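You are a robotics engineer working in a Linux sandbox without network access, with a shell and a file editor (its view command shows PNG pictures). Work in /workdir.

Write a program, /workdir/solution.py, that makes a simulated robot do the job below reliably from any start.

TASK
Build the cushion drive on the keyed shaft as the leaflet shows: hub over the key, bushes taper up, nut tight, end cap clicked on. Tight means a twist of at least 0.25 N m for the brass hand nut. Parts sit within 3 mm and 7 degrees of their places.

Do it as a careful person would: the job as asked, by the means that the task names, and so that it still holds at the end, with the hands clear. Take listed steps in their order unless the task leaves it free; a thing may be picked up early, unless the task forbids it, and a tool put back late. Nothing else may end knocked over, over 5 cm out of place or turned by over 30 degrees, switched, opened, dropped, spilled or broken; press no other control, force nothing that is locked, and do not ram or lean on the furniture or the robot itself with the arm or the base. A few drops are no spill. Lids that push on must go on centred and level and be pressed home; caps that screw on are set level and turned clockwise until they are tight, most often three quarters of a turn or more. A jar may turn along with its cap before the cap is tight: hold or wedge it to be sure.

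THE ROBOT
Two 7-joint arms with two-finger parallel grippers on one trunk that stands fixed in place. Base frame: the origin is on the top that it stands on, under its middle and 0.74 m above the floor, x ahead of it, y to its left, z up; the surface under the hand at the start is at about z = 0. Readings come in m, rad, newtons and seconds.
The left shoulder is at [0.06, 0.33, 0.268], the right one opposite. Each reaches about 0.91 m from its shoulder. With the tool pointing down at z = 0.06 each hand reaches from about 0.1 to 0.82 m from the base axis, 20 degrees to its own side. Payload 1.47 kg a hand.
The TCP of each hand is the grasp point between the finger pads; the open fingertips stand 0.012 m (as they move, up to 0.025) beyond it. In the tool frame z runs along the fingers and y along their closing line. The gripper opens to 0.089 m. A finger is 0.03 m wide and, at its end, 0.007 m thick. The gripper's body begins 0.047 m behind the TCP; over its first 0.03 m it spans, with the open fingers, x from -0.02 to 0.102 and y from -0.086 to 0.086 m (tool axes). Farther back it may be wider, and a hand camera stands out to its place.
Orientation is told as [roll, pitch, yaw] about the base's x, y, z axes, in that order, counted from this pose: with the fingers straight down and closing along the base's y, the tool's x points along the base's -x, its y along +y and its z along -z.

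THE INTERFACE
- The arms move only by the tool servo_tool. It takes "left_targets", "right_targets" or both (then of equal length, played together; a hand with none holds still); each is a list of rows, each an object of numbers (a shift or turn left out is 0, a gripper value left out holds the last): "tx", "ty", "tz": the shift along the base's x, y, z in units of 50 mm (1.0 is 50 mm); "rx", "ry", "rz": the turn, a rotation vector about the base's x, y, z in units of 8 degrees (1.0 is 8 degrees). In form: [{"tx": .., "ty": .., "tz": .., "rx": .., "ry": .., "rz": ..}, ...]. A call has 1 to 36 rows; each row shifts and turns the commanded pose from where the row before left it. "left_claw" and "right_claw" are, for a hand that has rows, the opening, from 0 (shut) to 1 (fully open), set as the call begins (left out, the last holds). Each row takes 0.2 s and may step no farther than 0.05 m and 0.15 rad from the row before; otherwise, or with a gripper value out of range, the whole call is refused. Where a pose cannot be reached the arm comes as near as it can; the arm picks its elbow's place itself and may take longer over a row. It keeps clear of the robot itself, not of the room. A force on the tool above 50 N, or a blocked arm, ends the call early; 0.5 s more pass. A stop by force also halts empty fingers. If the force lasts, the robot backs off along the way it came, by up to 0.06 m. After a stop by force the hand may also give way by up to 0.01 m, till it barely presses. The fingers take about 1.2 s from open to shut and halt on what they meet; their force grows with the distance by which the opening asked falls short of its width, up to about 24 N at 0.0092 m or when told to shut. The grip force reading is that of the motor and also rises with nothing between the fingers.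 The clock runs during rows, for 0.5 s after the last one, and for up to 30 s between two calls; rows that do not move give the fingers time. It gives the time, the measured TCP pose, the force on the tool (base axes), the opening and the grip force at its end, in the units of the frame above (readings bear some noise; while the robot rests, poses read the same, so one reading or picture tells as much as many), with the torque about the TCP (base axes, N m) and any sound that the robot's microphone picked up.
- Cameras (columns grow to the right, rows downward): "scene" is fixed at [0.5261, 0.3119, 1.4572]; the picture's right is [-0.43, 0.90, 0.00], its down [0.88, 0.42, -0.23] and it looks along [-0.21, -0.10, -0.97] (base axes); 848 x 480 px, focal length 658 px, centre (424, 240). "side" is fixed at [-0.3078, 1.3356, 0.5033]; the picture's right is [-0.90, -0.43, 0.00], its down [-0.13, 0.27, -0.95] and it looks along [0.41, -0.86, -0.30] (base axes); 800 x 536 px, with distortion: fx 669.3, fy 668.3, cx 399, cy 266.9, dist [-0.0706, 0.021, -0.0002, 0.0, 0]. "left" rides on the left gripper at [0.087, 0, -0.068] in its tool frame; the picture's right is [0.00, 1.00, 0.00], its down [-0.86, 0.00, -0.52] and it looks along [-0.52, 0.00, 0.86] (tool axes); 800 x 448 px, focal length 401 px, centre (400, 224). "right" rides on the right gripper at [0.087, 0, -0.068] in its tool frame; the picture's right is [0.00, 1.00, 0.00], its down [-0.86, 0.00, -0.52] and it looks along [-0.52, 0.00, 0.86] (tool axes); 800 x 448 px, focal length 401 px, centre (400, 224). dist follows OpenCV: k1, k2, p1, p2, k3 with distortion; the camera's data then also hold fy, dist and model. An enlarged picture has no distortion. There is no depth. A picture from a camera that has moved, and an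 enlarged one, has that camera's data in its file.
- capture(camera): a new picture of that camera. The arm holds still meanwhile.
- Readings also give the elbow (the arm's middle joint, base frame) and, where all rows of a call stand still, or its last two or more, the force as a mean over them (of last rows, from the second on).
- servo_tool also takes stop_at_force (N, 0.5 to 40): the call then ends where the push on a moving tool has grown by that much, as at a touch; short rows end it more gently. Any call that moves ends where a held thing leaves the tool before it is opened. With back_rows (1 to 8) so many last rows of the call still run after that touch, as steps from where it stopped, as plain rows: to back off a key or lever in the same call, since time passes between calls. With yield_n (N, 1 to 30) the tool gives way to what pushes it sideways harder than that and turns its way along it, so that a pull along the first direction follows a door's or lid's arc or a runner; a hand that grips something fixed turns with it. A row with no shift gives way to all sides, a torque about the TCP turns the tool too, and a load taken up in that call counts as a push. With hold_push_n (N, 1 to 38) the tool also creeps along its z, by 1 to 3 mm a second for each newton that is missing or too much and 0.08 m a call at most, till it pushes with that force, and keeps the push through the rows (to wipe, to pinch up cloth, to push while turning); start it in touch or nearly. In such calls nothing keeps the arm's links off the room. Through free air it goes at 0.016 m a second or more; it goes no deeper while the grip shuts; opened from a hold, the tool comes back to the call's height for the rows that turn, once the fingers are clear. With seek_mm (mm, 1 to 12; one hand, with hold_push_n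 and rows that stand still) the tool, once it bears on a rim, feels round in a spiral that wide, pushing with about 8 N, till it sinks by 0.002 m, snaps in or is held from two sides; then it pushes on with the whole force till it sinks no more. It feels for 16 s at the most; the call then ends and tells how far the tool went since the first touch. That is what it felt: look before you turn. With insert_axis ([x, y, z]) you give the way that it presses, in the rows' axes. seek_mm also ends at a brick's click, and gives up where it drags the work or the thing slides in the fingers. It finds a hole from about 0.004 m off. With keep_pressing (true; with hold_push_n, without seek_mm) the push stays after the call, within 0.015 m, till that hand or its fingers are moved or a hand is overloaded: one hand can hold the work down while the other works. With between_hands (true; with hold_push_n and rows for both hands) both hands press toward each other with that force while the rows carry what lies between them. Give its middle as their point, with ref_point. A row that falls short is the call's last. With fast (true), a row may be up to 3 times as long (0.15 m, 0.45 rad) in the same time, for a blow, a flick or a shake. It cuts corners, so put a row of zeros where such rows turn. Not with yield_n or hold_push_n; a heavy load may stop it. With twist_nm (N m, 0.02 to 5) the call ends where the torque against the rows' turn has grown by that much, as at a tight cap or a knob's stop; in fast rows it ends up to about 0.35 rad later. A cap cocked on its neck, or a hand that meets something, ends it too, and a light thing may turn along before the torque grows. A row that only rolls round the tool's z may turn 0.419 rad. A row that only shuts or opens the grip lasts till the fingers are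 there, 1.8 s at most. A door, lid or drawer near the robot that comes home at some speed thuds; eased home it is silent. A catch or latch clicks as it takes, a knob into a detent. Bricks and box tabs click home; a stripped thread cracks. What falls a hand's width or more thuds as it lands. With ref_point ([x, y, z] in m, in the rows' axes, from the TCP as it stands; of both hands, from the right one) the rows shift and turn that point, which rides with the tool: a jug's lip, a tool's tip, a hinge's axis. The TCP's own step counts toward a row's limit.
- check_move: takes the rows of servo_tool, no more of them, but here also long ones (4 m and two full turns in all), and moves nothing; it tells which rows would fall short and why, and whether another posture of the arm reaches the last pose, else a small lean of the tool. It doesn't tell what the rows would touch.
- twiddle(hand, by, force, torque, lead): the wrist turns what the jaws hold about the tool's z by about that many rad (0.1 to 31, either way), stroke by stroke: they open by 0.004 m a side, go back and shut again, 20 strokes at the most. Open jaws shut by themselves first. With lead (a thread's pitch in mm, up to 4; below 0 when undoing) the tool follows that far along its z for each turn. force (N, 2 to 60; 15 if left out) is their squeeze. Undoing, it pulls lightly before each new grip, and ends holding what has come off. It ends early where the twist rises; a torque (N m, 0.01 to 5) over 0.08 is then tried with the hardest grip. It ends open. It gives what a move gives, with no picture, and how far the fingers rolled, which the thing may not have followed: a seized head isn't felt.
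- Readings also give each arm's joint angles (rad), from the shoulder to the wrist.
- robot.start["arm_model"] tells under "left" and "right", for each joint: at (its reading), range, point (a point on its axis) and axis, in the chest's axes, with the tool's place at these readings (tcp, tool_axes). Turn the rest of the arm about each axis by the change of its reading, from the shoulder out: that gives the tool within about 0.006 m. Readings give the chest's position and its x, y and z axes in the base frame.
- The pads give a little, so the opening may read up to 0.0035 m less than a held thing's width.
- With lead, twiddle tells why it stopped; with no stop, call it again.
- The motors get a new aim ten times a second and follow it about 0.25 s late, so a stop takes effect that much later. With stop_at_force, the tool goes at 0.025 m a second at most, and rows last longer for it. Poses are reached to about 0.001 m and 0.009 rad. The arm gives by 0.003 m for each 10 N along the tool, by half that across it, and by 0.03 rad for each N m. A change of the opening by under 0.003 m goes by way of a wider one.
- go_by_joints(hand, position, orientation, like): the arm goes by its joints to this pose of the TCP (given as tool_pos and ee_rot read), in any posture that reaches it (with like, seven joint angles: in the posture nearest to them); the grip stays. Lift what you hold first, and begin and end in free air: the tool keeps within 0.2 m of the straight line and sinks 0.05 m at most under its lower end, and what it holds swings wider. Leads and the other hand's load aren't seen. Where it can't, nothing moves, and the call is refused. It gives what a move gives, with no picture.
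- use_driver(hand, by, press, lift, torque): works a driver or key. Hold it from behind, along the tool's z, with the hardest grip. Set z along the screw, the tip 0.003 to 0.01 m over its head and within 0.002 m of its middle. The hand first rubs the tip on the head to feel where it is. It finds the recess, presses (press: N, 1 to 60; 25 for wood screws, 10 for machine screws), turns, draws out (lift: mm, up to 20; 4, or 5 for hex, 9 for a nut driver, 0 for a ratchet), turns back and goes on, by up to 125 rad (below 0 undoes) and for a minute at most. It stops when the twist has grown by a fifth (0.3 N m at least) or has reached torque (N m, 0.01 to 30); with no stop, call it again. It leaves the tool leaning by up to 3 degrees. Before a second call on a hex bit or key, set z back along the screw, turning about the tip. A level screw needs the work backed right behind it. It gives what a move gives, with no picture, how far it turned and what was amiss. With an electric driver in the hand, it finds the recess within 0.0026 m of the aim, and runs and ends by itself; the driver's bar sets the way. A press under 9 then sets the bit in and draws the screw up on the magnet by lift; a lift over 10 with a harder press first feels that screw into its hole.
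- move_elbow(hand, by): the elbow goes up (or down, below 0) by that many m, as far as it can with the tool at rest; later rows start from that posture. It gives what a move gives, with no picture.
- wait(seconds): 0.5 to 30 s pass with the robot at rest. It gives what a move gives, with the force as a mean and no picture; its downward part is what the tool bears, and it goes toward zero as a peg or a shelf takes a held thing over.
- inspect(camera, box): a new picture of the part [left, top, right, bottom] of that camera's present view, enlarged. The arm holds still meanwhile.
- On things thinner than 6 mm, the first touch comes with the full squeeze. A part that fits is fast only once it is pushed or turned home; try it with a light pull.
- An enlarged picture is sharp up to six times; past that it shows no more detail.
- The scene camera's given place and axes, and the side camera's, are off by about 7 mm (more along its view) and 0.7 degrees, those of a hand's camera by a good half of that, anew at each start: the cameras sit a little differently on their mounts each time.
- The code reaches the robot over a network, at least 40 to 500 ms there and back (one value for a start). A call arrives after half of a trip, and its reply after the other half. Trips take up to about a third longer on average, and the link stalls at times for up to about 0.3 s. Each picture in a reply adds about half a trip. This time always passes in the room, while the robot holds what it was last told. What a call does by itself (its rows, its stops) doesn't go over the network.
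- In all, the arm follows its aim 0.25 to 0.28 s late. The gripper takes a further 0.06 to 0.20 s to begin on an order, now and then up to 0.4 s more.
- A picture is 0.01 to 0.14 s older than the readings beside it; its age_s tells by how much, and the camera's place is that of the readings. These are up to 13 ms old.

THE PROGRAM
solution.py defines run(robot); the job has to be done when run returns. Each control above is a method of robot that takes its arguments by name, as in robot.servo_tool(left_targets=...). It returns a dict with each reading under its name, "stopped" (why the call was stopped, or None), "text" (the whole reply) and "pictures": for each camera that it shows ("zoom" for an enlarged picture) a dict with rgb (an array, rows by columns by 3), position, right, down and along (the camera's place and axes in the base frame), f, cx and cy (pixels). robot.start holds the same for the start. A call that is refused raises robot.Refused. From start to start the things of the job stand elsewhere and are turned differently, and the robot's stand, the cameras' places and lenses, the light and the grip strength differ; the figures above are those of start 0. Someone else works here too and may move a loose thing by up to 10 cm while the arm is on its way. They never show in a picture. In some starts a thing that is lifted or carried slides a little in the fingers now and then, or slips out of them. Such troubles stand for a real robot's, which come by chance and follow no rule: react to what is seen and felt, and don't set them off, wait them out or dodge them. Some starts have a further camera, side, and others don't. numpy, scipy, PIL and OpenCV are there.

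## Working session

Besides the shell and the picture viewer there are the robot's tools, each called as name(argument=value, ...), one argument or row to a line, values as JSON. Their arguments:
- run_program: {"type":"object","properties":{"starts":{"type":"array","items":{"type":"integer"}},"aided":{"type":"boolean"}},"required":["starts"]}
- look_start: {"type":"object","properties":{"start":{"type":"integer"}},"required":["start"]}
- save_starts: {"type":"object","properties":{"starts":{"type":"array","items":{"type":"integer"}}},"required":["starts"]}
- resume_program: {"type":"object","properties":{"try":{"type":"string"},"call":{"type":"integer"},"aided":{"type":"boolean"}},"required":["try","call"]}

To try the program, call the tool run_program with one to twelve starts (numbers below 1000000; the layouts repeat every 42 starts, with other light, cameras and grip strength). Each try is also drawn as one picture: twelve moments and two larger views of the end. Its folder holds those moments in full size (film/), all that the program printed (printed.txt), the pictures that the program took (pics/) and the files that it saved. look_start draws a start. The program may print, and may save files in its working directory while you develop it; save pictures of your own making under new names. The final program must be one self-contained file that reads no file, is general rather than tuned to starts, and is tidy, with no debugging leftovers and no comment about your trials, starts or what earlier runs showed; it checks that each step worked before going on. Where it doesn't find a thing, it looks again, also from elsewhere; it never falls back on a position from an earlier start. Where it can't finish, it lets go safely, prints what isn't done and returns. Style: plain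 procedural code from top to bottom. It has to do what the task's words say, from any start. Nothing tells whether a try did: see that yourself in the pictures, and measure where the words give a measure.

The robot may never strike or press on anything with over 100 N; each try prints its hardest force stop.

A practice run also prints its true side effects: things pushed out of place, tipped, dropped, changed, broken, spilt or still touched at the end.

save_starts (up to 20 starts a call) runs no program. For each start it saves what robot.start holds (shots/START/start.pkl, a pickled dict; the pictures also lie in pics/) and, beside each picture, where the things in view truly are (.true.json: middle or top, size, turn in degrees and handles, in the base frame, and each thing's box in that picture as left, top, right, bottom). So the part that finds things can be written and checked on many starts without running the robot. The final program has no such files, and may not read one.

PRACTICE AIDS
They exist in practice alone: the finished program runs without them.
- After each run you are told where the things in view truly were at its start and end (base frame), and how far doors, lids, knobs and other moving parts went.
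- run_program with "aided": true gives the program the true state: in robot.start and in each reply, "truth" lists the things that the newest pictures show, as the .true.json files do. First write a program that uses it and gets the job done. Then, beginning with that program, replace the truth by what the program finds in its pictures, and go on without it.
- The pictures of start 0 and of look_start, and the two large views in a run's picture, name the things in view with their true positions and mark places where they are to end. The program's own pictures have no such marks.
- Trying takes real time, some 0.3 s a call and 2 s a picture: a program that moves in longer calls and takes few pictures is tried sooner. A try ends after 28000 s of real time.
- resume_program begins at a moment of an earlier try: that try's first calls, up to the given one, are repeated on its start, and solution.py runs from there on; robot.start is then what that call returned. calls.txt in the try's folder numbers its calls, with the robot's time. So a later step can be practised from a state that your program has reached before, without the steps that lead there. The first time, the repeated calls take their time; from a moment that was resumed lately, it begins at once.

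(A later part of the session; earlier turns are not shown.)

View /workdir/dev/t.png

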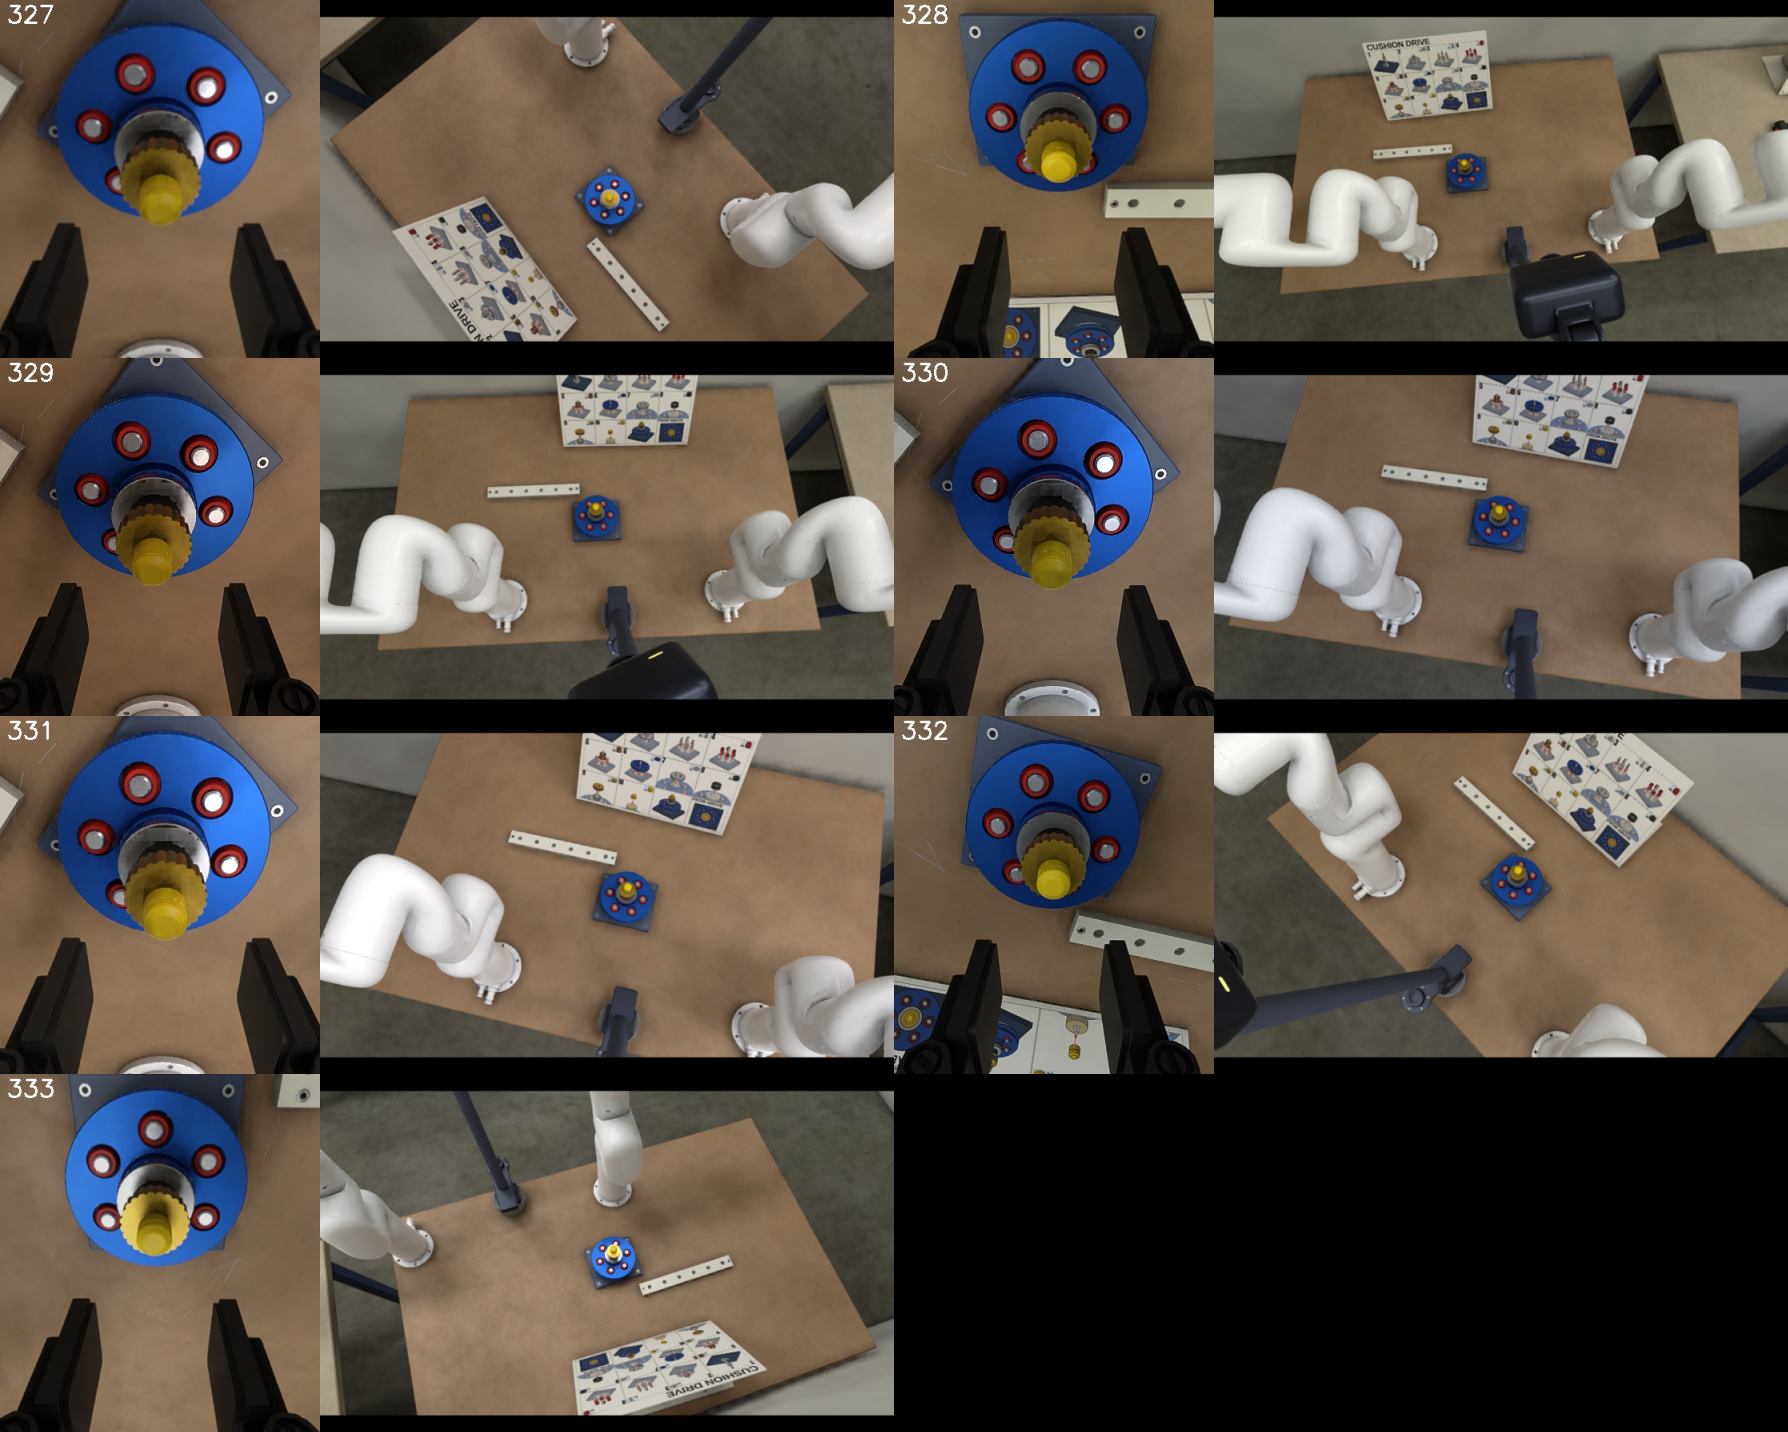

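```bash
cd /workdir/runs; cat 04[02]_start*/calls.txt | awk '{$1="";$2="";print}' | sort | uniq -c | sort -rn | head -20; python3 - <<'E'
import glob
for d in sorted(glob.glob('04[02]_start*')):
    s=''
    for l in open(d+'/calls.txt'):
        w=l.split()
        if len(w)>3: s+={'capture':'c','check_move':'|','twiddle':'T'}.get(w[3],'')
    print(d,s)
E
sed -n 1,140p ../dev/src/40_arm.py
```

```text
   4447   s servo_tool
   1266   s wait
   1266   s capture
    795   s go_by_joints
    281   s check_move
     37   s twiddle
040_start320 ccccccccccccccccccccccccc|ccc|ccc|ccc|ccc|ccc|ccc|ccc|ccc|ccc|ccc|ccc|ccc|ccc|cccc|ccccc|cccc|cc|cccc|ccc|ccc|cccTcTcc|ccc
040_start321 cccccccccccccccccccccccc|cccc|ccc|ccc|ccc|ccc|ccc|ccc|ccc|ccc|ccc|ccc|ccc|ccc|ccc|ccccc|ccc|ccc|ccc|cccTcTcTcc|ccc
040_start322 cccccccccccccccccccccccc|cccc|ccc|ccc|ccc|ccc|ccc|ccc|ccc|ccc|ccc|ccc|ccc|ccc|ccc|ccccc|ccc|ccc|ccc|cccTcTcTcc|ccc
040_start323 cccccccccccccccccccccccc|ccc|ccc|ccc|ccc|ccc|ccc|ccc|ccc|ccc|ccc|ccc|ccc|ccc|ccccc|ccc|ccc|ccc|cccTcTcc|cc
040_start324 cccccccccccccccccccccccc|ccc|ccc|ccc|ccc|ccc|ccc|ccc|ccc|ccc|ccc|ccc|ccc|ccc|ccccc|ccc|ccc|ccc|cccTcTcTcc|ccc
040_start325 cccccccccccccccccccccccc|ccc|ccccc|cc|cc|ccc|ccc|cccc|ccc|ccc|ccc|ccc|ccc|ccc|ccc|ccc|ccc|ccccc|cccccc|ccc|ccc|ccc|cccTcTcTcc|ccc
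040_start326 cccccccccccccccccccccccc|ccc|ccc|ccc|ccc|ccc|ccc|ccc|ccc|ccc|ccc|ccc|ccc|ccc|ccccc|ccc|ccc|ccc|cccTcTcTcc|cc
042_start327 cccccccccccccccccccccccc|ccc|ccc|ccc|ccc|ccc|ccc|ccc|ccc|ccc|ccc|ccc|ccc|ccc|ccccc|ccc|ccc|ccc|cc|cccTcTcTcc|ccc
042_start328 cccccccccccccccccccccccc|ccc|ccc|ccc|ccc|ccc|ccc|ccc|ccc|ccc|ccc|ccc|ccc|ccc|ccccc|ccc|cccc|ccc|cc|cccTcTcc|cc
042_start329 cccccccccccccccccccccccc|cccc|ccc|ccc|ccc|ccc|ccc|ccc|ccc|ccc|ccc|ccc|ccc|ccc|ccc|ccccc|ccc|ccc|ccc|cccTcTcTcc|ccc
042_start330 cccccccccccccccccccccccc|ccc|ccc|ccc|ccc|ccc|ccc|ccc|ccc|cccc|ccc|ccc|ccc|ccc|ccc|ccccc|ccc|ccc|ccc|cccTcTcc|ccc
042_start331 cccccccccccccccccccccccc|ccc|ccc|ccc|ccc|ccc|ccc|ccc|ccc|ccc|ccc|ccc|ccc|ccc|ccccc|ccc|ccc|ccc|cccTcTcTcc|ccc
042_start332 cccccccccccccccccccccccc|ccc|ccc|ccc|ccc|ccc|ccc|ccc|ccc|ccc|ccc|ccc|ccc|ccc|ccccc|ccc|ccc|ccc|cccTcTcTcc|cc
042_start333 ccccccccccccccccccccccccc|ccc|ccc|ccc|ccc|ccc|ccc|ccc|ccc|ccc|ccc|ccc|ccc|ccc|ccccc|ccc|cccc|ccc|cccc|ccc|cccTcTcc|cc


# ---------------------------------------------------------------- moving

DOWN, AT_ZERO = np.diag([1.0, -1.0, -1.0]), np.diag([-1.0, 1.0, -1.0])
CAMERA = np.array([0.087, 0.0, -0.068])
OPEN, SAFE_HEIGHT = 0.089, 0.21
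# How far the arm gives for each newton, along the tool's axes.
GIVE = np.array([0.00015, 0.00015, 0.0003])
# The steps in which a way by the joints is checked.
JOINT_STEP = np.array([0.05] * 6 + [0.13])
# The arms keep their hands this far from the axis of their own stand and of the other one.
STAND_ROOM, OTHER_ROOM = 0.086, 0.21
# The elbow's housing reaches this far along its axis either way, and its ends keep this far from the wall.
ELBOW_ENDS, ELBOW_ROOM = np.array([-0.08, 0.08]), 0.035
OTHER = {"left": "right", "right": "left"}
OUTWARD = {"left": 1, "right": -1}


def call(name, **arguments):
    """Use one of the robot's controls and keep its readings; a held part goes along with its hand."""
    reply = getattr(STATE["robot"], name)(**arguments)
    if "left_tool_pos" in reply:
        before = {hand: tool_pose(hand) for hand in SHOULDER}
        STATE["reading"] = reply
        for hand, part in STATE["held"].items():
            part.update(carried(part, before[hand], tool_pose(hand)))
    for sound in re.findall("snap|pop", str(reply.get("heard"))):
        STATE["snapped"] = sound == "snap" and STATE["step"] == "cap"
    return reply


def carried(part, before, after):
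    """Where a held part is after the tool has gone from one pose to another."""
    rotation = after[1] @ before[1].T
    return {**part, "p": after[0] + rotation @ (part["p"] - before[0]), "R": rotation @ part["R"]}


def reading(hand, name):
    return np.array(STATE["reading"][f"{hand}_{name}"])


def tool_pose(hand):
    return reading(hand, "tool_pos"), Rotation.from_euler("xyz", reading(hand, "ee_rot")).as_matrix() @ AT_ZERO


def tool_axes(yaw, pitch=0.0):
    """Fingers down, the camera's side toward a heading, pitched about the closing line."""
    return turn(UP * yaw) @ turn([0, pitch, 0]) @ DOWN


def raised(pose, by=0.0, least=0.0):
    place = pose[0] + UP * by
    return place + UP * max(least - place[2], 0), pose[1]


def backed(pose, by):
    return pose[0] - pose[1][:, 2] * by, pose[1]


def look(camera):
    """A picture from a camera, once the arms have come to rest."""
    call("wait", seconds=0.5)
    picture, hand = call("capture", camera=camera)["pictures"][camera], "right" if camera == "right" else "left"
    return make_view(picture, camera, tool_pose(hand), reading(hand, "width"))


def forward(hand, joints):
    """Tool places and axes, joint points and joint axes for rows of joint angles."""
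    model, chest = STATE["robot"].start["arm_model"][hand], np.array(STATE["reading"]["chest position"])
    rotation, shift, points, axes = np.tile(np.eye(3), (len(joints), 1, 1)), chest, [], []
    for angle, point, axis in zip((joints - model["at"]).T, np.array(model["point"]), unit(np.array(model["axis"]))):
        points.append(rotation @ point + shift)
        axes.append(rotation @ axis)
        rotation = rotation @ turn(angle[:, None] * axis)
        shift = points[-1] - rotation @ point
    return (rotation @ model["tcp"] + shift, rotation @ np.array(model["tool_axes"]).T,
            np.stack(points, 1), np.stack(axes, 1))


def inverse(hand, places, axes, near=None):
    """Elbow-up joint angles for rows of tool poses, and how far each stays inside the joints' ranges."""
    low, high = np.array(STATE["robot"].start["arm_model"][hand]["range"]).T
    joints = np.tile([0, -0.2, 0, 1.4, 0, 1.6, 0] if near is None else near, (len(places), 1))
    if near is None:
        senses = np.sign(forward(hand, joints[:1])[3][0, :, 2])
        bearing = heading(places - 0.27 * axes[:, :, 2] - SHOULDER[hand])
        joints[:, 0] = senses[0] * bearing
        joints[:, 6] = senses[6] * wrap(heading(np.cross(UP, axes[:, :, 1])) - bearing)
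    ease = np.array([1, 1, 0.3, 1, 1, 1, 1])
    for _ in range(25):
        now, now_axes, points, spins = forward(hand, joints)
        error = np.hstack([places - now, 0.3 * turn_between(now_axes, axes)])
        if abs(error).max() < 1e-4:
            break
        slopes = np.concatenate([np.cross(spins, now[:, None] - points), 0.3 * spins], 2) * ease[:, None]
        damped = slopes.transpose(0, 2, 1) @ slopes + 1e-3 * np.eye(6)
        step = (slopes @ np.linalg.solve(damped, error[..., None]))[..., 0] * ease
        step /= np.maximum(abs(step).max(1, keepdims=True) / 0.4, 1)
        joints = np.clip(joints + step, low - 0.2, high + 0.2)
    room = np.minimum(joints - low, high - joints).min(1)
    return joints, np.where(abs(error).max(1) < 0.001, room, -1.0)


def joints_for(hand, pose, near=None):
    joints, room = inverse(hand, pose[0][None], pose[1][None], near)
    return joints[0] if room[0] > (0 if near is None else -1) else None


def box_points(low, high, spacing):
    """Points on the faces of a box."""
    ticks = [np.linspace(a, b, 1 + int(np.ceil((b - a) / spacing))) for a, b in zip(low, high)]
    points = np.stack(np.meshgrid(*ticks), -1).reshape(-1, 3)
    return points[box_distance(points, low, high) > -1e-9]


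def finger_points(width):
    return np.vstack([box_points(*box, spacing * MM) for box, spacing in zip(finger_boxes(width), (5, 7, 10, 12) * 2)])


BODY_POINTS = np.vstack([box_points(*box, spacing * MM) for box, spacing in zip(BODY, (10, 25, 14, 14, 16, 34))])


def hand_points(*widths):
    """Points on the hand in the tool frame, with the fingers at each of these openings."""
    return np.vstack([BODY_POINTS] + [finger_points(width) for width in widths])


def bounds(thing):
    """The low and the high corner of a box round a thing, in the base frame."""
    kind = thing["kind"]
    ends = [corners(*BOXES[kind])] if kind in BOXES else []
    if kind in OUTLINE:
        ends.append(corners([-RADIUS[kind], -RADIUS[kind], 0], [RADIUS[kind], RADIUS[kind], HEIGHT[kind]]))
    ends = np.vstack(ends) @ thing["R"].T + thing["p"]
    return ends.min(0), ends.max(0)


def clearance(points, places, axes, things):
    """For rows of tool poses: the least distance of points on the tool from the things and the bench top."""
```

```bash
cd /workdir; sed -n 140,335p dev/src/40_arm.py; cat dev/hooks.py; cat dev/p_late.py
```

```text
    """For rows of tool poses: the least distance of points on the tool from the things and the bench top."""
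    points = points @ axes.transpose(0, 2, 1) + places[:, None]
    gap = points[..., 2].min(1) + 0.002
    points = points.reshape(-1, 3)
    for thing in things:
        low, high = bounds(thing)
        near = np.nonzero(np.all((points > low - 0.03) & (points < high + 0.03), axis=1))[0]
        np.minimum.at(gap, near * len(gap) // len(points), distance_to(thing, points[near]))
    return gap


def settle(hand, goal, exact=True):
    """Note where the arm is now aimed; tells whether it got to the goal without a stop."""
    place, axes = tool_pose(hand)
    arrived = (np.linalg.norm(place - goal[0]) < 0.008 and np.linalg.norm(turn_between(axes, goal[1])) < 0.035
               and not STATE["reading"]["stopped"])
    force = reading(hand, "force")
    give = axes @ (GIVE * (force @ axes)) * (np.linalg.norm(force) > 4)
    STATE["aim"][hand] = goal if arrived and exact else (place - give, axes)
    return arrived


def rows_through(hand, poses, speed):
    """Rows of the servo that lead straight from pose to pose."""
    (place, axes), rows = STATE["aim"][hand], []
    for goal, goal_axes in poses:
        shift, spin = goal - place, turn_between(axes, goal_axes)
        count = int(np.ceil(max(np.linalg.norm(shift) / (0.2 * speed), np.linalg.norm(spin) / 0.14, 1)))
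        row = np.r_[shift / 0.05, np.degrees(spin) / 8] / count
        rows += [dict(zip(("tx", "ty", "tz", "rx", "ry", "rz"), row.tolist()))] * count
        place, axes = goal, goal_axes
    return rows


def within_reach(hand, pose):
    """Whether the arm would get from here to a pose, give or take a little."""
    text = call("check_move", **{hand + "_targets": rows_through(hand, [pose], 0.2)})["text"]
    return all(float(metres) < 0.0025 for metres in re.findall(r"short by ([\d.]+) m", text))


def move(hand, poses, speed=0.2, width=None, **options):
    """Move the tool straight from pose to pose; tells whether it got to the last."""
    rows = rows_through(hand, poses, speed)
    if width is not None:
        options[hand + "_claw"] = float(min(width / OPEN, 1))
    for first in range(0, len(rows), 36):
        if call("servo_tool", **{hand + "_targets": rows[first:first + 36]}, **options)["stopped"]:
            break
    return settle(hand, poses[-1], "hold_push_n" not in options)


def ease_to(hand, goal, tolerance, point=0 * UP):
    """Go gently to a pose, aiming off till a point of the tool is in place; tells whether nothing was in the way."""
    aim = goal
    for _ in range(4):
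        if not move(hand, [aim], stop_at_force=7):
            return False
        place, axes = tool_pose(hand)
        miss = goal[0] - place + (goal[1] - axes) @ point
        if np.linalg.norm(miss * [1, 1, 0.5]) < tolerance:
            break
        aim = (aim[0] + miss, aim[1])
    return True


def set_fingers(hand, width):
    move(hand, [STATE["aim"][hand]], width=width)
    return reading(hand, "width")


def elbow_room(points, spins):
    """For rows of joint points and axes: the distance of the elbow's housing from the wall."""
    ends = points[:, 3] + ELBOW_ENDS[:, None, None] * spins[:, 3]
    return np.min([np.ones(ends.shape[:2])] + [distance_to(wall, ends) for wall in known("wall")], axis=(0, 1))


def swing(hand, *stations):
    """The tool's places and axes, and the arm's joints, on the straight way through sets of joint angles."""
    legs = [np.linspace(first, last, 2 + int((abs(last - first) / JOINT_STEP).max()))[1:]
            for first, last in zip(stations, stations[1:])]
    return forward(hand, np.vstack([stations[0], *legs]))


def ways_to(hand, goal, height, detours):
    """Ways by the joints from over here to over a goal: the straight one and, if asked, some by a point aside."""
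    first = joints_for(hand, raised(tool_pose(hand), least=height), reading(hand, "joint angles"))
    last = joints_for(hand, raised(goal, least=height))
    if first is None or last is None:
        return []
    points = []
    if detours:
        place, axes = forward(hand, (first + last)[None] / 2)[:2]
        shifts = np.repeat(grid(0.18, 0.06), 3, 0)
        turns = turn(np.resize([0, 1.1, -1.1], (len(shifts), 1)) * UP)
        points, room = inverse(hand, place + shifts, turns @ axes, (first + last) / 2)
        points = points[(room > 0.1) & (points[:, 3] < 2.8)]
    ways = [swing(hand, first, last)] + [swing(hand, first, point, last) for point in points]
    least = min(ELBOW_ROOM, elbow_room(*forward(hand, reading(hand, "joint angles")[None])[2:])[0] - 0.003)
    return [way[:2] for way in ways if elbow_room(*way[2:]).min() > least]


def way_length(way):
    """How long a way is. Turning and height count too, and what leads over the drive counts many times."""
    places, axes = way
    steps = np.linalg.norm(np.diff(places[:, :2], axis=0), axis=1)
    for shaft in known("shaft"):
        away = np.linalg.norm(((places[1:] + places[:-1]) / 2 - shaft["p"])[:, :2], axis=1)
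        steps *= 1 + 8 * ramp(away, 0.08, 0.04)
    turning = np.linalg.norm(turn_between(axes[:-1], axes[1:]), axis=1).sum()
    return steps.sum() + 0.08 * turning + 0.3 * places[:, 2].min()


def keeps_clear(way, points, things, margin):
    """Whether a way keeps a margin from the things or, near its ends, most of the room that there is."""
    places, axes = way
    gaps = clearance(points, places[[0, -1]], axes[[0, -1]], things)
    near_ends = gaps - 0.3 * abs(gaps) + 0.1 * np.linalg.norm(places[:, None] - places[[0, -1]], axis=2)
    least = np.minimum(near_ends.min(1), margin)
    return all(np.all(clearance(points[::step], places, axes, things) >= least) for step in (9, 1))


def find_way(hand, goal, heights, points, things, margin, detours):
    """The poses of the shortest clear way from over here to over a goal; None where there is none."""
    ways = (way for height in heights for way in ways_to(hand, goal, height, detours))
    for way in sorted(ways, key=way_length) if detours else ways:
        if keeps_clear(way, points, things, margin):
            return list(zip(*way))
    return None


def wrist_height(axes):
    """The height of the TCP at which the arm's wrist, which hangs low on a leaning tool, passes over the shaft."""
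    return HEIGHT["shaft"] + 0.065 + 0.247 * axes[..., 2, 2] + 0.076 * np.hypot(axes[..., 0, 2], axes[..., 1, 2])


def lowered(way, points, things, margin):
    """A way let down toward the bench wherever nothing stands under it."""
    places, axes = map(np.array, zip(*way))
    heights, free = places[:, 2].copy(), np.r_[False, np.ones(len(way) - 2, bool), False]
    for drop in np.arange(0.01, 0.2, 0.01):
        sunk = places - UP * drop
        free &= (clearance(points, sunk, axes, things) > margin) & (clearance(points, sunk, axes, []) > 0.04)
        free &= sunk[:, 2] > wrist_height(axes)
        heights[free] = sunk[free, 2]
    heights = ndimage.maximum_filter1d(heights, 3)
    heights = (heights - 0.03 * abs(np.subtract.outer(*[np.arange(len(way))] * 2))).max(1)
    return list(zip(places * [1, 1, 0] + UP * np.minimum(heights, places[:, 2])[:, None], axes))


def go_by_joints(hand, way):
    """Swing to the end of a way by the joints; where the robot refuses that, the servo follows the way."""
    place, axes = way[-1]
    angles = Rotation.from_matrix(axes @ AT_ZERO).as_euler("xyz")
    joints = inverse(hand, place[None], axes[None])[0][0]
    try:
        call("go_by_joints", hand=hand, position=place.tolist(), orientation=angles.tolist(), like=joints.tolist())
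    except STATE["robot"].Refused:
        return move(hand, way)
    return settle(hand, way[-1], exact=False)


def travel(hand, pose, width=OPEN):
    """Bring an empty hand to a pose, over all that stands on the bench; the other hand makes way."""
    points, things = hand_points(width), STATE["things"]
    if (clearance(points, pose[0][None], pose[1][None], things)[0] < 0
            or np.linalg.norm((pose[0] + pose[1] @ CAMERA / 2 - SHOULDER[OTHER[hand]])[:2]) < OTHER_ROOM
            or any(np.linalg.norm(pose[0] - place) < 0.05 for place in STATE["barred"][hand])):
        return False
    search = hand, pose, np.arange(SAFE_HEIGHT, 0.4, 0.02), points, things, 0.03
    straight = find_way(*search, detours=False)
    way = straight or find_way(*search, detours=True)
    if not way:
        return False
    if STATE["parked"][OTHER[hand]] is False:
        park(OTHER[hand])
    STATE["parked"][hand] = False
    if way[0][0][2] > reading(hand, "tool_pos")[2] + 0.005:
        move(hand, way[:1])
    if not (go_by_joints if straight else move)(hand, way):
        stopped = STATE["reading"]["stopped"]
        if stopped and "other arm" not in stopped:
            STATE["barred"][hand].append(pose[0])
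        return False
    if way[-1][0][2] > pose[0][2] + 0.001 or abs(reading(hand, "width") - width) > 0.004:
        return move(hand, [pose], width=width)
    return True


def park(hand):
    """Swing an arm out to its own side, as far as there is room."""
    STATE["parked"][OTHER[hand]], other = True, STATE["parked"][OTHER[hand]]
    bearings = OUTWARD[hand] * np.radians([90, 60, 30, 0, -30])
    arrived = any(travel(hand, (SHOULDER[hand] + level(bearing) * distance + UP * 0.42, tool_axes(bearing)))
                  for bearing, distance in zip(bearings, (0.44, 0.3, 0.25, 0.24, 0.24)))
    STATE["parked"].update({hand: arrived, OTHER[hand]: other})
    return arrived


# ---- dev hooks
import pickle as _pk, time as _tm
np.set_printoptions(precision=4, suppress=True, linewidth=170)
_call, _look, _move, _gbj = call, look, move, go_by_joints
DEV = {"n": 0, "log": None, "t0": _tm.time()}
def log(*a):
    if DEV["log"] is None: DEV["log"] = open("log.txt", "w")
    print(f"[{DEV['n']} {STATE['reading']['clock']:.0f}]", *a, file=DEV["log"], flush=True)
def snapshot():
    return {k: STATE[k] for k in STATE if k not in ("robot", "holds", "views", "reading")}
def call(name, **a):
    DEV["n"] += 1
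    try: r = _call(name, **a)
    except STATE["robot"].Refused as e:
        DEV["n"] -= 1; log("REFUSED", name, e); raise
    DEV["reply"] = r
    if r.get("truth"): DEV["truth"] = r["truth"]
    if name == "check_move":
        if "every" not in r["text"]: log(r["text"])
        return r
    if name not in ("servo_tool", "go_by_joints", "capture", "inspect", "wait"): log(name, a, r["text"].split("clock")[0][-600:], r.get("stopped"))
    odd = [(k, v) for k, v in r.items() if k not in STATE["robot"].start and k not in ("pictures", "text", "truth", "stopped") and "joints allow" not in k and "mean" not in k and "age" not in k and k not in ("taken", "stops so far") and "hardest" not in k]
    if odd or r.get("stopped"): log("   ", name, "stopped:", (r.get("stopped") or "").split("; the commanded")[0], [o for o in odd if not o[0].startswith("stopped")])
    return r
def look(hand):
    v = _look(hand)
    p = dict(DEV["reply"]["pictures"][hand]); p["rgb"] = cv2.imencode(".png", p["rgb"])[1]
    _pk.dump((p, hand, v["tool"], v["width"], snapshot(), DEV["reply"].get("truth")), open(f"v{DEV['n']:04d}.pkl", "wb"))
    log("look", hand)
    return v
def _report(what, hand, goal, ok, extra=""):
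    p, R = tool_pose(hand)
    log(what, hand, goal[0].round(3), "ok" if ok else "SHORT", "err", ((p - goal[0]) * 1000).round(1), (turn_between(goal[1], R) * 1000).round(), "F", reading(hand, "force"), "w", reading(hand, "width"), extra, ("Mz %.2f" % reading(hand, "moment")[2]) if STATE["step"] == "nut" else "")
def move(hand, poses, *a, **k):
    ok = _move(hand, poses, *a, **k); _report("move", hand, poses[-1], ok, k or ""); return ok
def go_by_joints(hand, way):
    ok = _gbj(hand, way); _report("gbj", hand, way[-1], ok); return ok
def show(t):
    return t and f"{t['kind']} {(t['p']*1000).round(1)} tilt {np.degrees(np.arccos(np.clip(t['R'][2,2],-1,1))):.1f} hd {np.degrees(heading(t['R'][:,2])):.0f} yaw {np.degrees(heading(t['R'][:,0])):.1f} m {t.get('merit',0):.2f}"
def true_near(part):
    NAME = {'small steel hub':'hub','drive pin':'pin','red rubber bush':'bush','bronze bearing sleeve':'sleeve','blue pulley':'pulley','thick steel washer':'washer'}
    c = [x for x in DEV.get("truth", []) if NAME.get(x["name"], x["name"].split()[-1]) == part["kind"]]
    x = min(c, key=lambda x: np.linalg.norm(x["centre"] - middle(part)), default=None)
    return x and f"| true off {((x['centre'] - middle(part)) * 1000).round(1)} tilt {x['tilt']} yaw {x['yaw']}"
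def spy(name, after):
    f = globals()[name]
    def g(*a, **k):
        t0 = _tm.time(); pre = [dict(x) if isinstance(x, dict) else x for x in a]; t0 = _tm.process_time()
        r = f(*a, **k); log(f"<{name} {_tm.process_time() - t0:.1f}s>", after(r, a, pre)); return r
    globals()[name] = g
def _held(r, a, pre):
    R = a[0]["tool"][1]
    return f"{r} shift(tool) {((middle(a[1]) - middle(pre[1])) @ R * 1000).round(2)} turn {np.degrees(turn_between(pre[1]['R'], a[1]['R']) @ R).round(1)} {show(a[1])} {true_near(a[1])}"
_lean = lambda pose: round(np.degrees(np.arccos(-pose[1][2,2].clip(-1,1))))
spy("choose_plan", lambda r, a, pre: r and f"{a[0]['kind']} {r['hand']} cost {r['cost']:.2f} open {r['opening']:.3f} lean {_lean(r['pick'])} pick {r['pick'][0]} to {'drive' if r['seats'][0].get('seated') else show(r['seats'][0])}")
spy("plan_put", lambda r, a, pre: r and f"lean {_lean(r[1])} seat {r[0]['p']}")
spy("find_again", lambda r, a, pre: [show(t) for t in known(a[0], False)])
spy("check_seated", lambda r, a, pre: f"{any(t is a[1] for t in STATE['things']) and a[1]['seated']} {show(a[1])} {true_near(a[1])}")
spy("inspect_part", lambda r, a, pre: f"{r} {show(a[1])} moved {((a[1]['p'] - pre[1]['p']) * 1000).round(1)} {true_near(a[1])}")
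spy("measure_held", _held)
spy("measure_seat", lambda r, a, pre: f"moved {((r['p'] - a[2]['p']) * 1000).round(2)}")
spy("insert", lambda r, a, pre: f"{r} off seat {((a[1]['p'] - a[2]['p']) * 1000).round(1)}")
spy("study_bench", lambda r, a, pre: "\n   ".join([str(STATE["mount"])] + [show(t) for t in STATE["things"][4:]]))
def checkpoint(tag=""):
    log("CHECKPOINT", tag); _pk.dump(snapshot(), open(f"s{DEV['n']:04d}.pkl", "wb"))
def restore(robot, blob, n):
    import base64, zlib
    st = _pk.loads(zlib.decompress(base64.b64decode(blob)))
    r = robot.wait(seconds=0.5)
    model = robot.start.get("arm_model") or st.get("arm_model")
    robot.start.update({k: v for k, v in r.items() if k != "pictures"}, arm_model=model)
    st.pop("arm_model", None)
    begin(robot); STATE.update(st); DEV["n"] = n + 1
spy("sightings_on_things", lambda r, a, pre: [show(t) + str(t.get("seated")) for t in r])
spy("measure_height", lambda r, a, pre: f"{a[1]['kind']} {r * 1000:.1f}")
spy("measure_bushes", lambda r, a, pre: f"yaw {np.degrees(heading(seats_for('pulley')[0]['R'][:, 0])):.1f} m {[round(b['merit'], 2) for b in known('bush')]}")
spy("tighten_nut", lambda r, a, pre: r)
_transfer = transfer
def transfer(part, *a, **k):
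    checkpoint(part["kind"]); return _transfer(part, *a, **k)
_run = run
def run(robot):
    _run(robot); print("snapped", STATE["snapped"], round(STATE["reading"]["clock"]), "s, real", round(_tm.time() - DEV["t0"]))
spy("note_wall", lambda r, a, pre: show(a[0]))
spy("try_twist", lambda r, a, pre: f"{r} M {reading(a[0], 'moment')}")
spy("draw_out", lambda r, a, pre: "NOTE " + show(a[0]))
spy("centre_on_key", lambda r, a, pre: f"yaw {np.degrees(wrap(heading(pre[1]['R'][:, 0]) - heading(r['R'][:, 0]), np.pi / 3)):.1f} -> {np.degrees(wrap(heading(a[1]['R'][:, 0]) - heading(r['R'][:, 0]), np.pi / 3)):.1f} M {reading(a[0], 'moment')}")
RNG = np.random.default_rng()
DROPS = {"sleeve": 1, "pulley": 1, "washer": 1, "spacer": 1, "nut": 1, "cap": 1}
_carry, _move2, _fit_all = carry, move, fit_all
def carry(hand, part, goal):
    if DROPS.get(part["kind"]) and np.linalg.norm((goal[0] - known("shaft")[0]["p"])[:2]) < 0.07:
        DEV["drop"] = part
    r = _carry(hand, part, goal); DEV.pop("drop", None); return r
def move(hand, poses, *a, **k):
    part = DEV.pop("drop", None)
    if part is None: return _move2(hand, poses, *a, **k)
    DROPS[part["kind"]] -= 1
    away = np.array([np.linalg.norm((p[0] - known("shaft")[0]["p"])[:2]) for p in poses])
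    n = int(np.argmin(abs(away - RNG.uniform(0.01, 0.15 if part["kind"] == "pulley" else 0.11)))) + 1
    _move2(hand, poses[:n], *a, **k)
    log("NOTE inject", show(part), "away", away[n - 1].round(3))
    _move2(hand, poses[n:n + 1] or [STATE["aim"][hand]], speed=0.15, width=grip_width(part) + 0.012)
    _move2(hand, [STATE["aim"][hand]], width=0)
    return False
spy("find_again", lambda r, a, pre: ["NOTE " + str(true_near(t)) for t in known(a[0], False)][-1:])
_find_again = find_again
def find_again(kind, near):
    if kind in DROPS and _tm.process_time() - DEV["kind_t"] > 330: raise RuntimeError("test budget")
    _find_again(kind, near)
def fit_all(kind):
    DEV["kind_t"] = _tm.process_time()
    try: _fit_all(kind)
    except RuntimeError as e:
        print("FAILED", kind, e); log("NOTE FAILED", kind, e)
        if kind not in ("sleeve", "pulley"): raise
```

```bash
cd /workdir/dev; ls ../runs/040_start325/pics | head -8; cat > odd2.py <<'E'
import sys,glob,cv2,numpy as np
tiles=[]
for a in sys.argv[1:]:
    run,s,groups=a.split(':'); d=f'/workdir/runs/{run}_start{s}'; groups=[int(g) for g in groups.split(',')]
    pics=sorted(glob.glob(d+'/pics/*.png')); g=0; caps=[]
    for l in open(d+'/calls.txt'):
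        w=l.split()
        if w[3]=='check_move': g+=1; caps[-1][0]=g
        if w[3]=='capture': caps.append([g,w[0]])
    pics=pics[-len(caps):]
    for (g,n),p in zip(caps,pics):
        if g in groups:
            im=cv2.resize(cv2.imread(p),(320,180),interpolation=cv2.INTER_AREA); cv2.putText(im,f'{s} g{g} #{n}',(3,16),0,.55,(255,255,255),2); tiles.append(im)
while len(tiles)%6: tiles.append(tiles[0]*0)
cv2.imwrite('t.png',np.vstack([np.hstack(tiles[i:i+6]) for i in range(0,len(tiles),6)]))
E
python3 odd2.py 040:325:2,3,4,5,7,18 040:320:14,16,17,18
```

```text
000_left.json
000_left.png
000_right.json
000_right.png
000_scene.json
000_scene.png
000_side.json
000_side.png
```

View /workdir/dev/t.png

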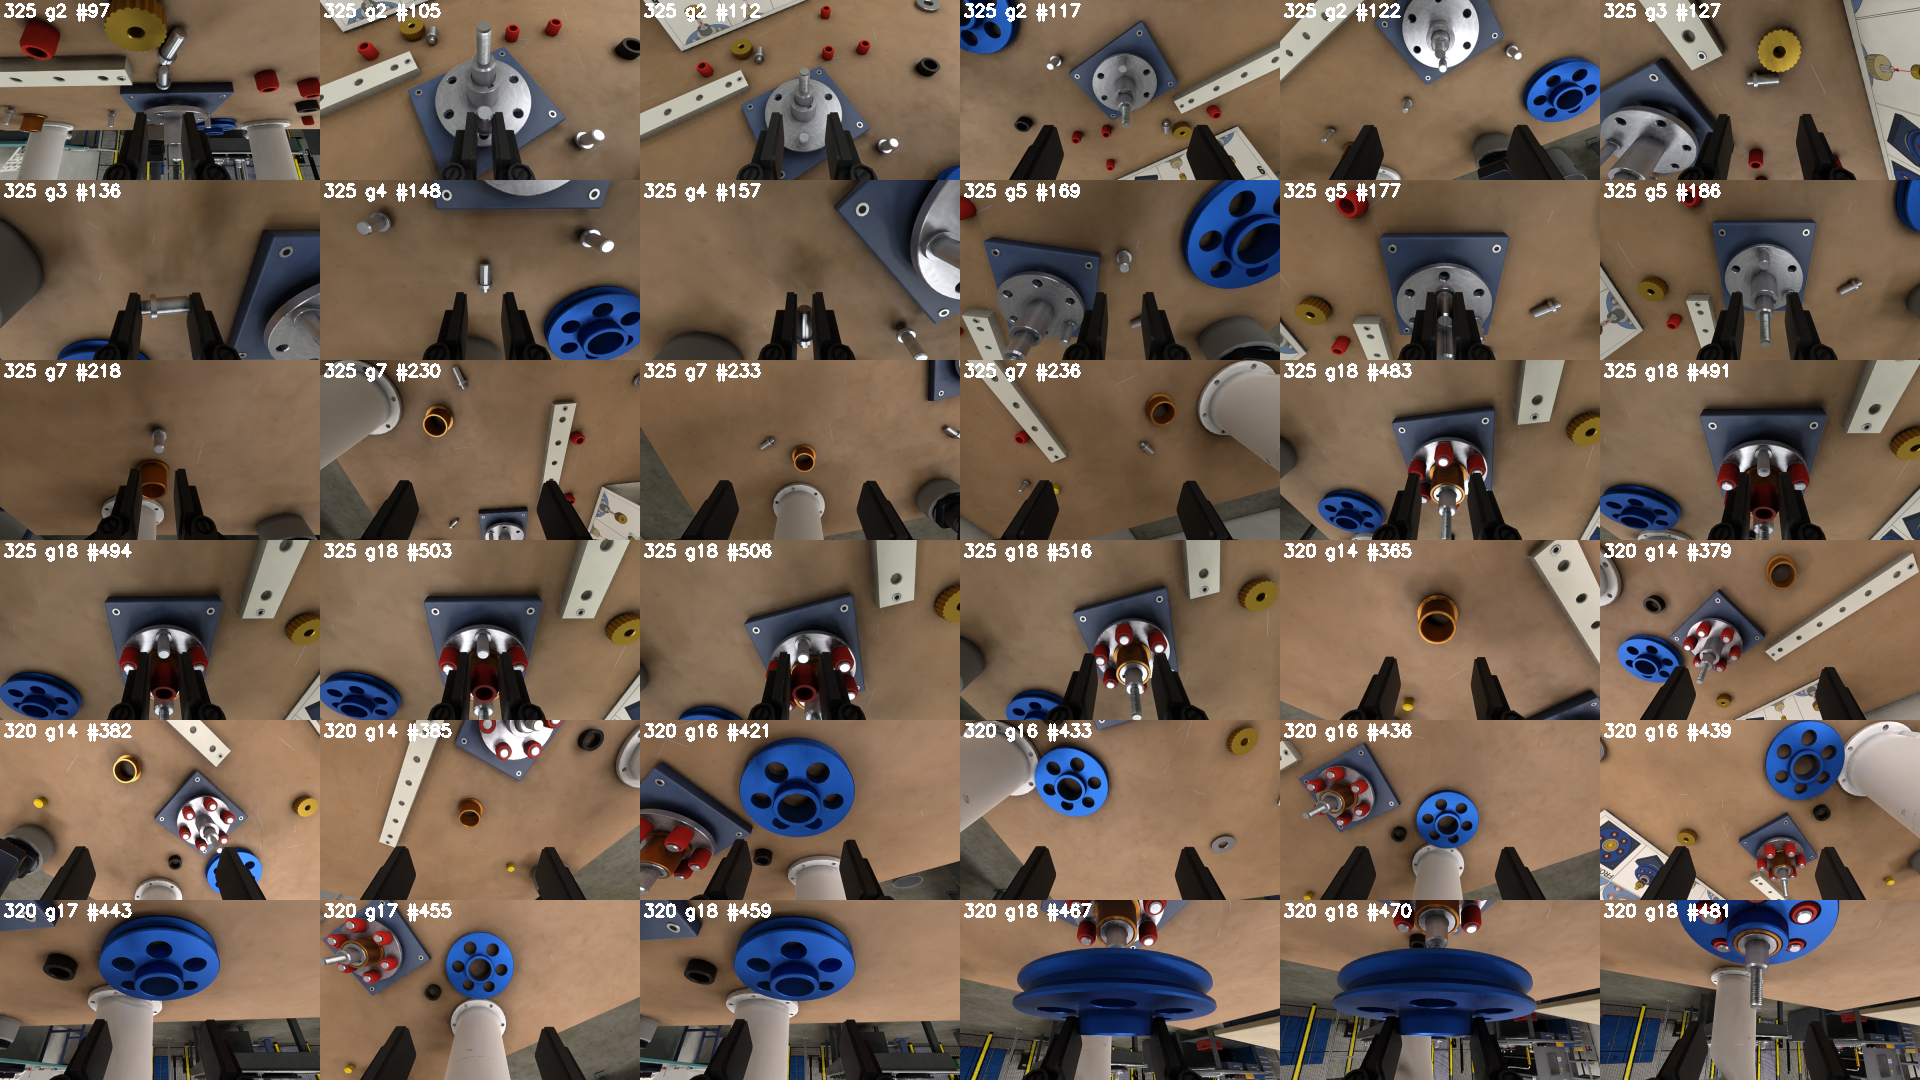

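```bash
cd /workdir/dev; python3 odd2.py 040:321:1,2 040:322:1,2 042:329:1,2 042:330:9 042:333:16,18 042:327:18 042:328:16,18; for s in 040_start321 040_start322 042_start329; do echo $s; sed -n 74,92p ../runs/$s/calls.txt | awk '{printf "%s:%s:%s ", $1,$2,$4}'; echo; done
```

```text
040_start321
74:149.2:capture 75:150.4:check_move 76:151.8:servo_tool 77:153.4:servo_tool 78:154.7:servo_tool 79:156.1:servo_tool 80:157.0:servo_tool 81:158.6:servo_tool 82:159.6:servo_tool 83:162.1:go_by_joints 84:163.6:servo_tool 85:164.8:wait 86:165.1:capture 87:168.1:go_by_joints 88:169.3:wait 89:169.6:capture 90:172.5:go_by_joints 91:173.8:wait 92:174.1:capture 
040_start322
74:149.4:capture 75:150.4:check_move 76:151.8:servo_tool 77:153.3:servo_tool 78:154.2:servo_tool 79:155.9:servo_tool 80:157.7:servo_tool 81:160.0:servo_tool 82:161.3:servo_tool 83:164.0:go_by_joints 84:165.5:servo_tool 85:166.7:wait 86:166.9:capture 87:169.8:go_by_joints 88:171.0:wait 89:171.2:capture 90:174.1:go_by_joints 91:175.3:wait 92:175.5:capture 
042_start329
74:145.1:capture 75:146.0:check_move 76:147.3:servo_tool 77:148.8:servo_tool 78:150.3:servo_tool 79:152.0:servo_tool 80:153.6:servo_tool 81:155.0:servo_tool 82:157.8:go_by_joints 83:159.3:servo_tool 84:160.5:wait 85:160.7:capture 86:163.5:go_by_joints 87:164.7:wait 88:164.9:capture 89:167.9:go_by_joints 90:169.0:wait 91:169.2:capture 92:175.4:go_by_joints 
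```

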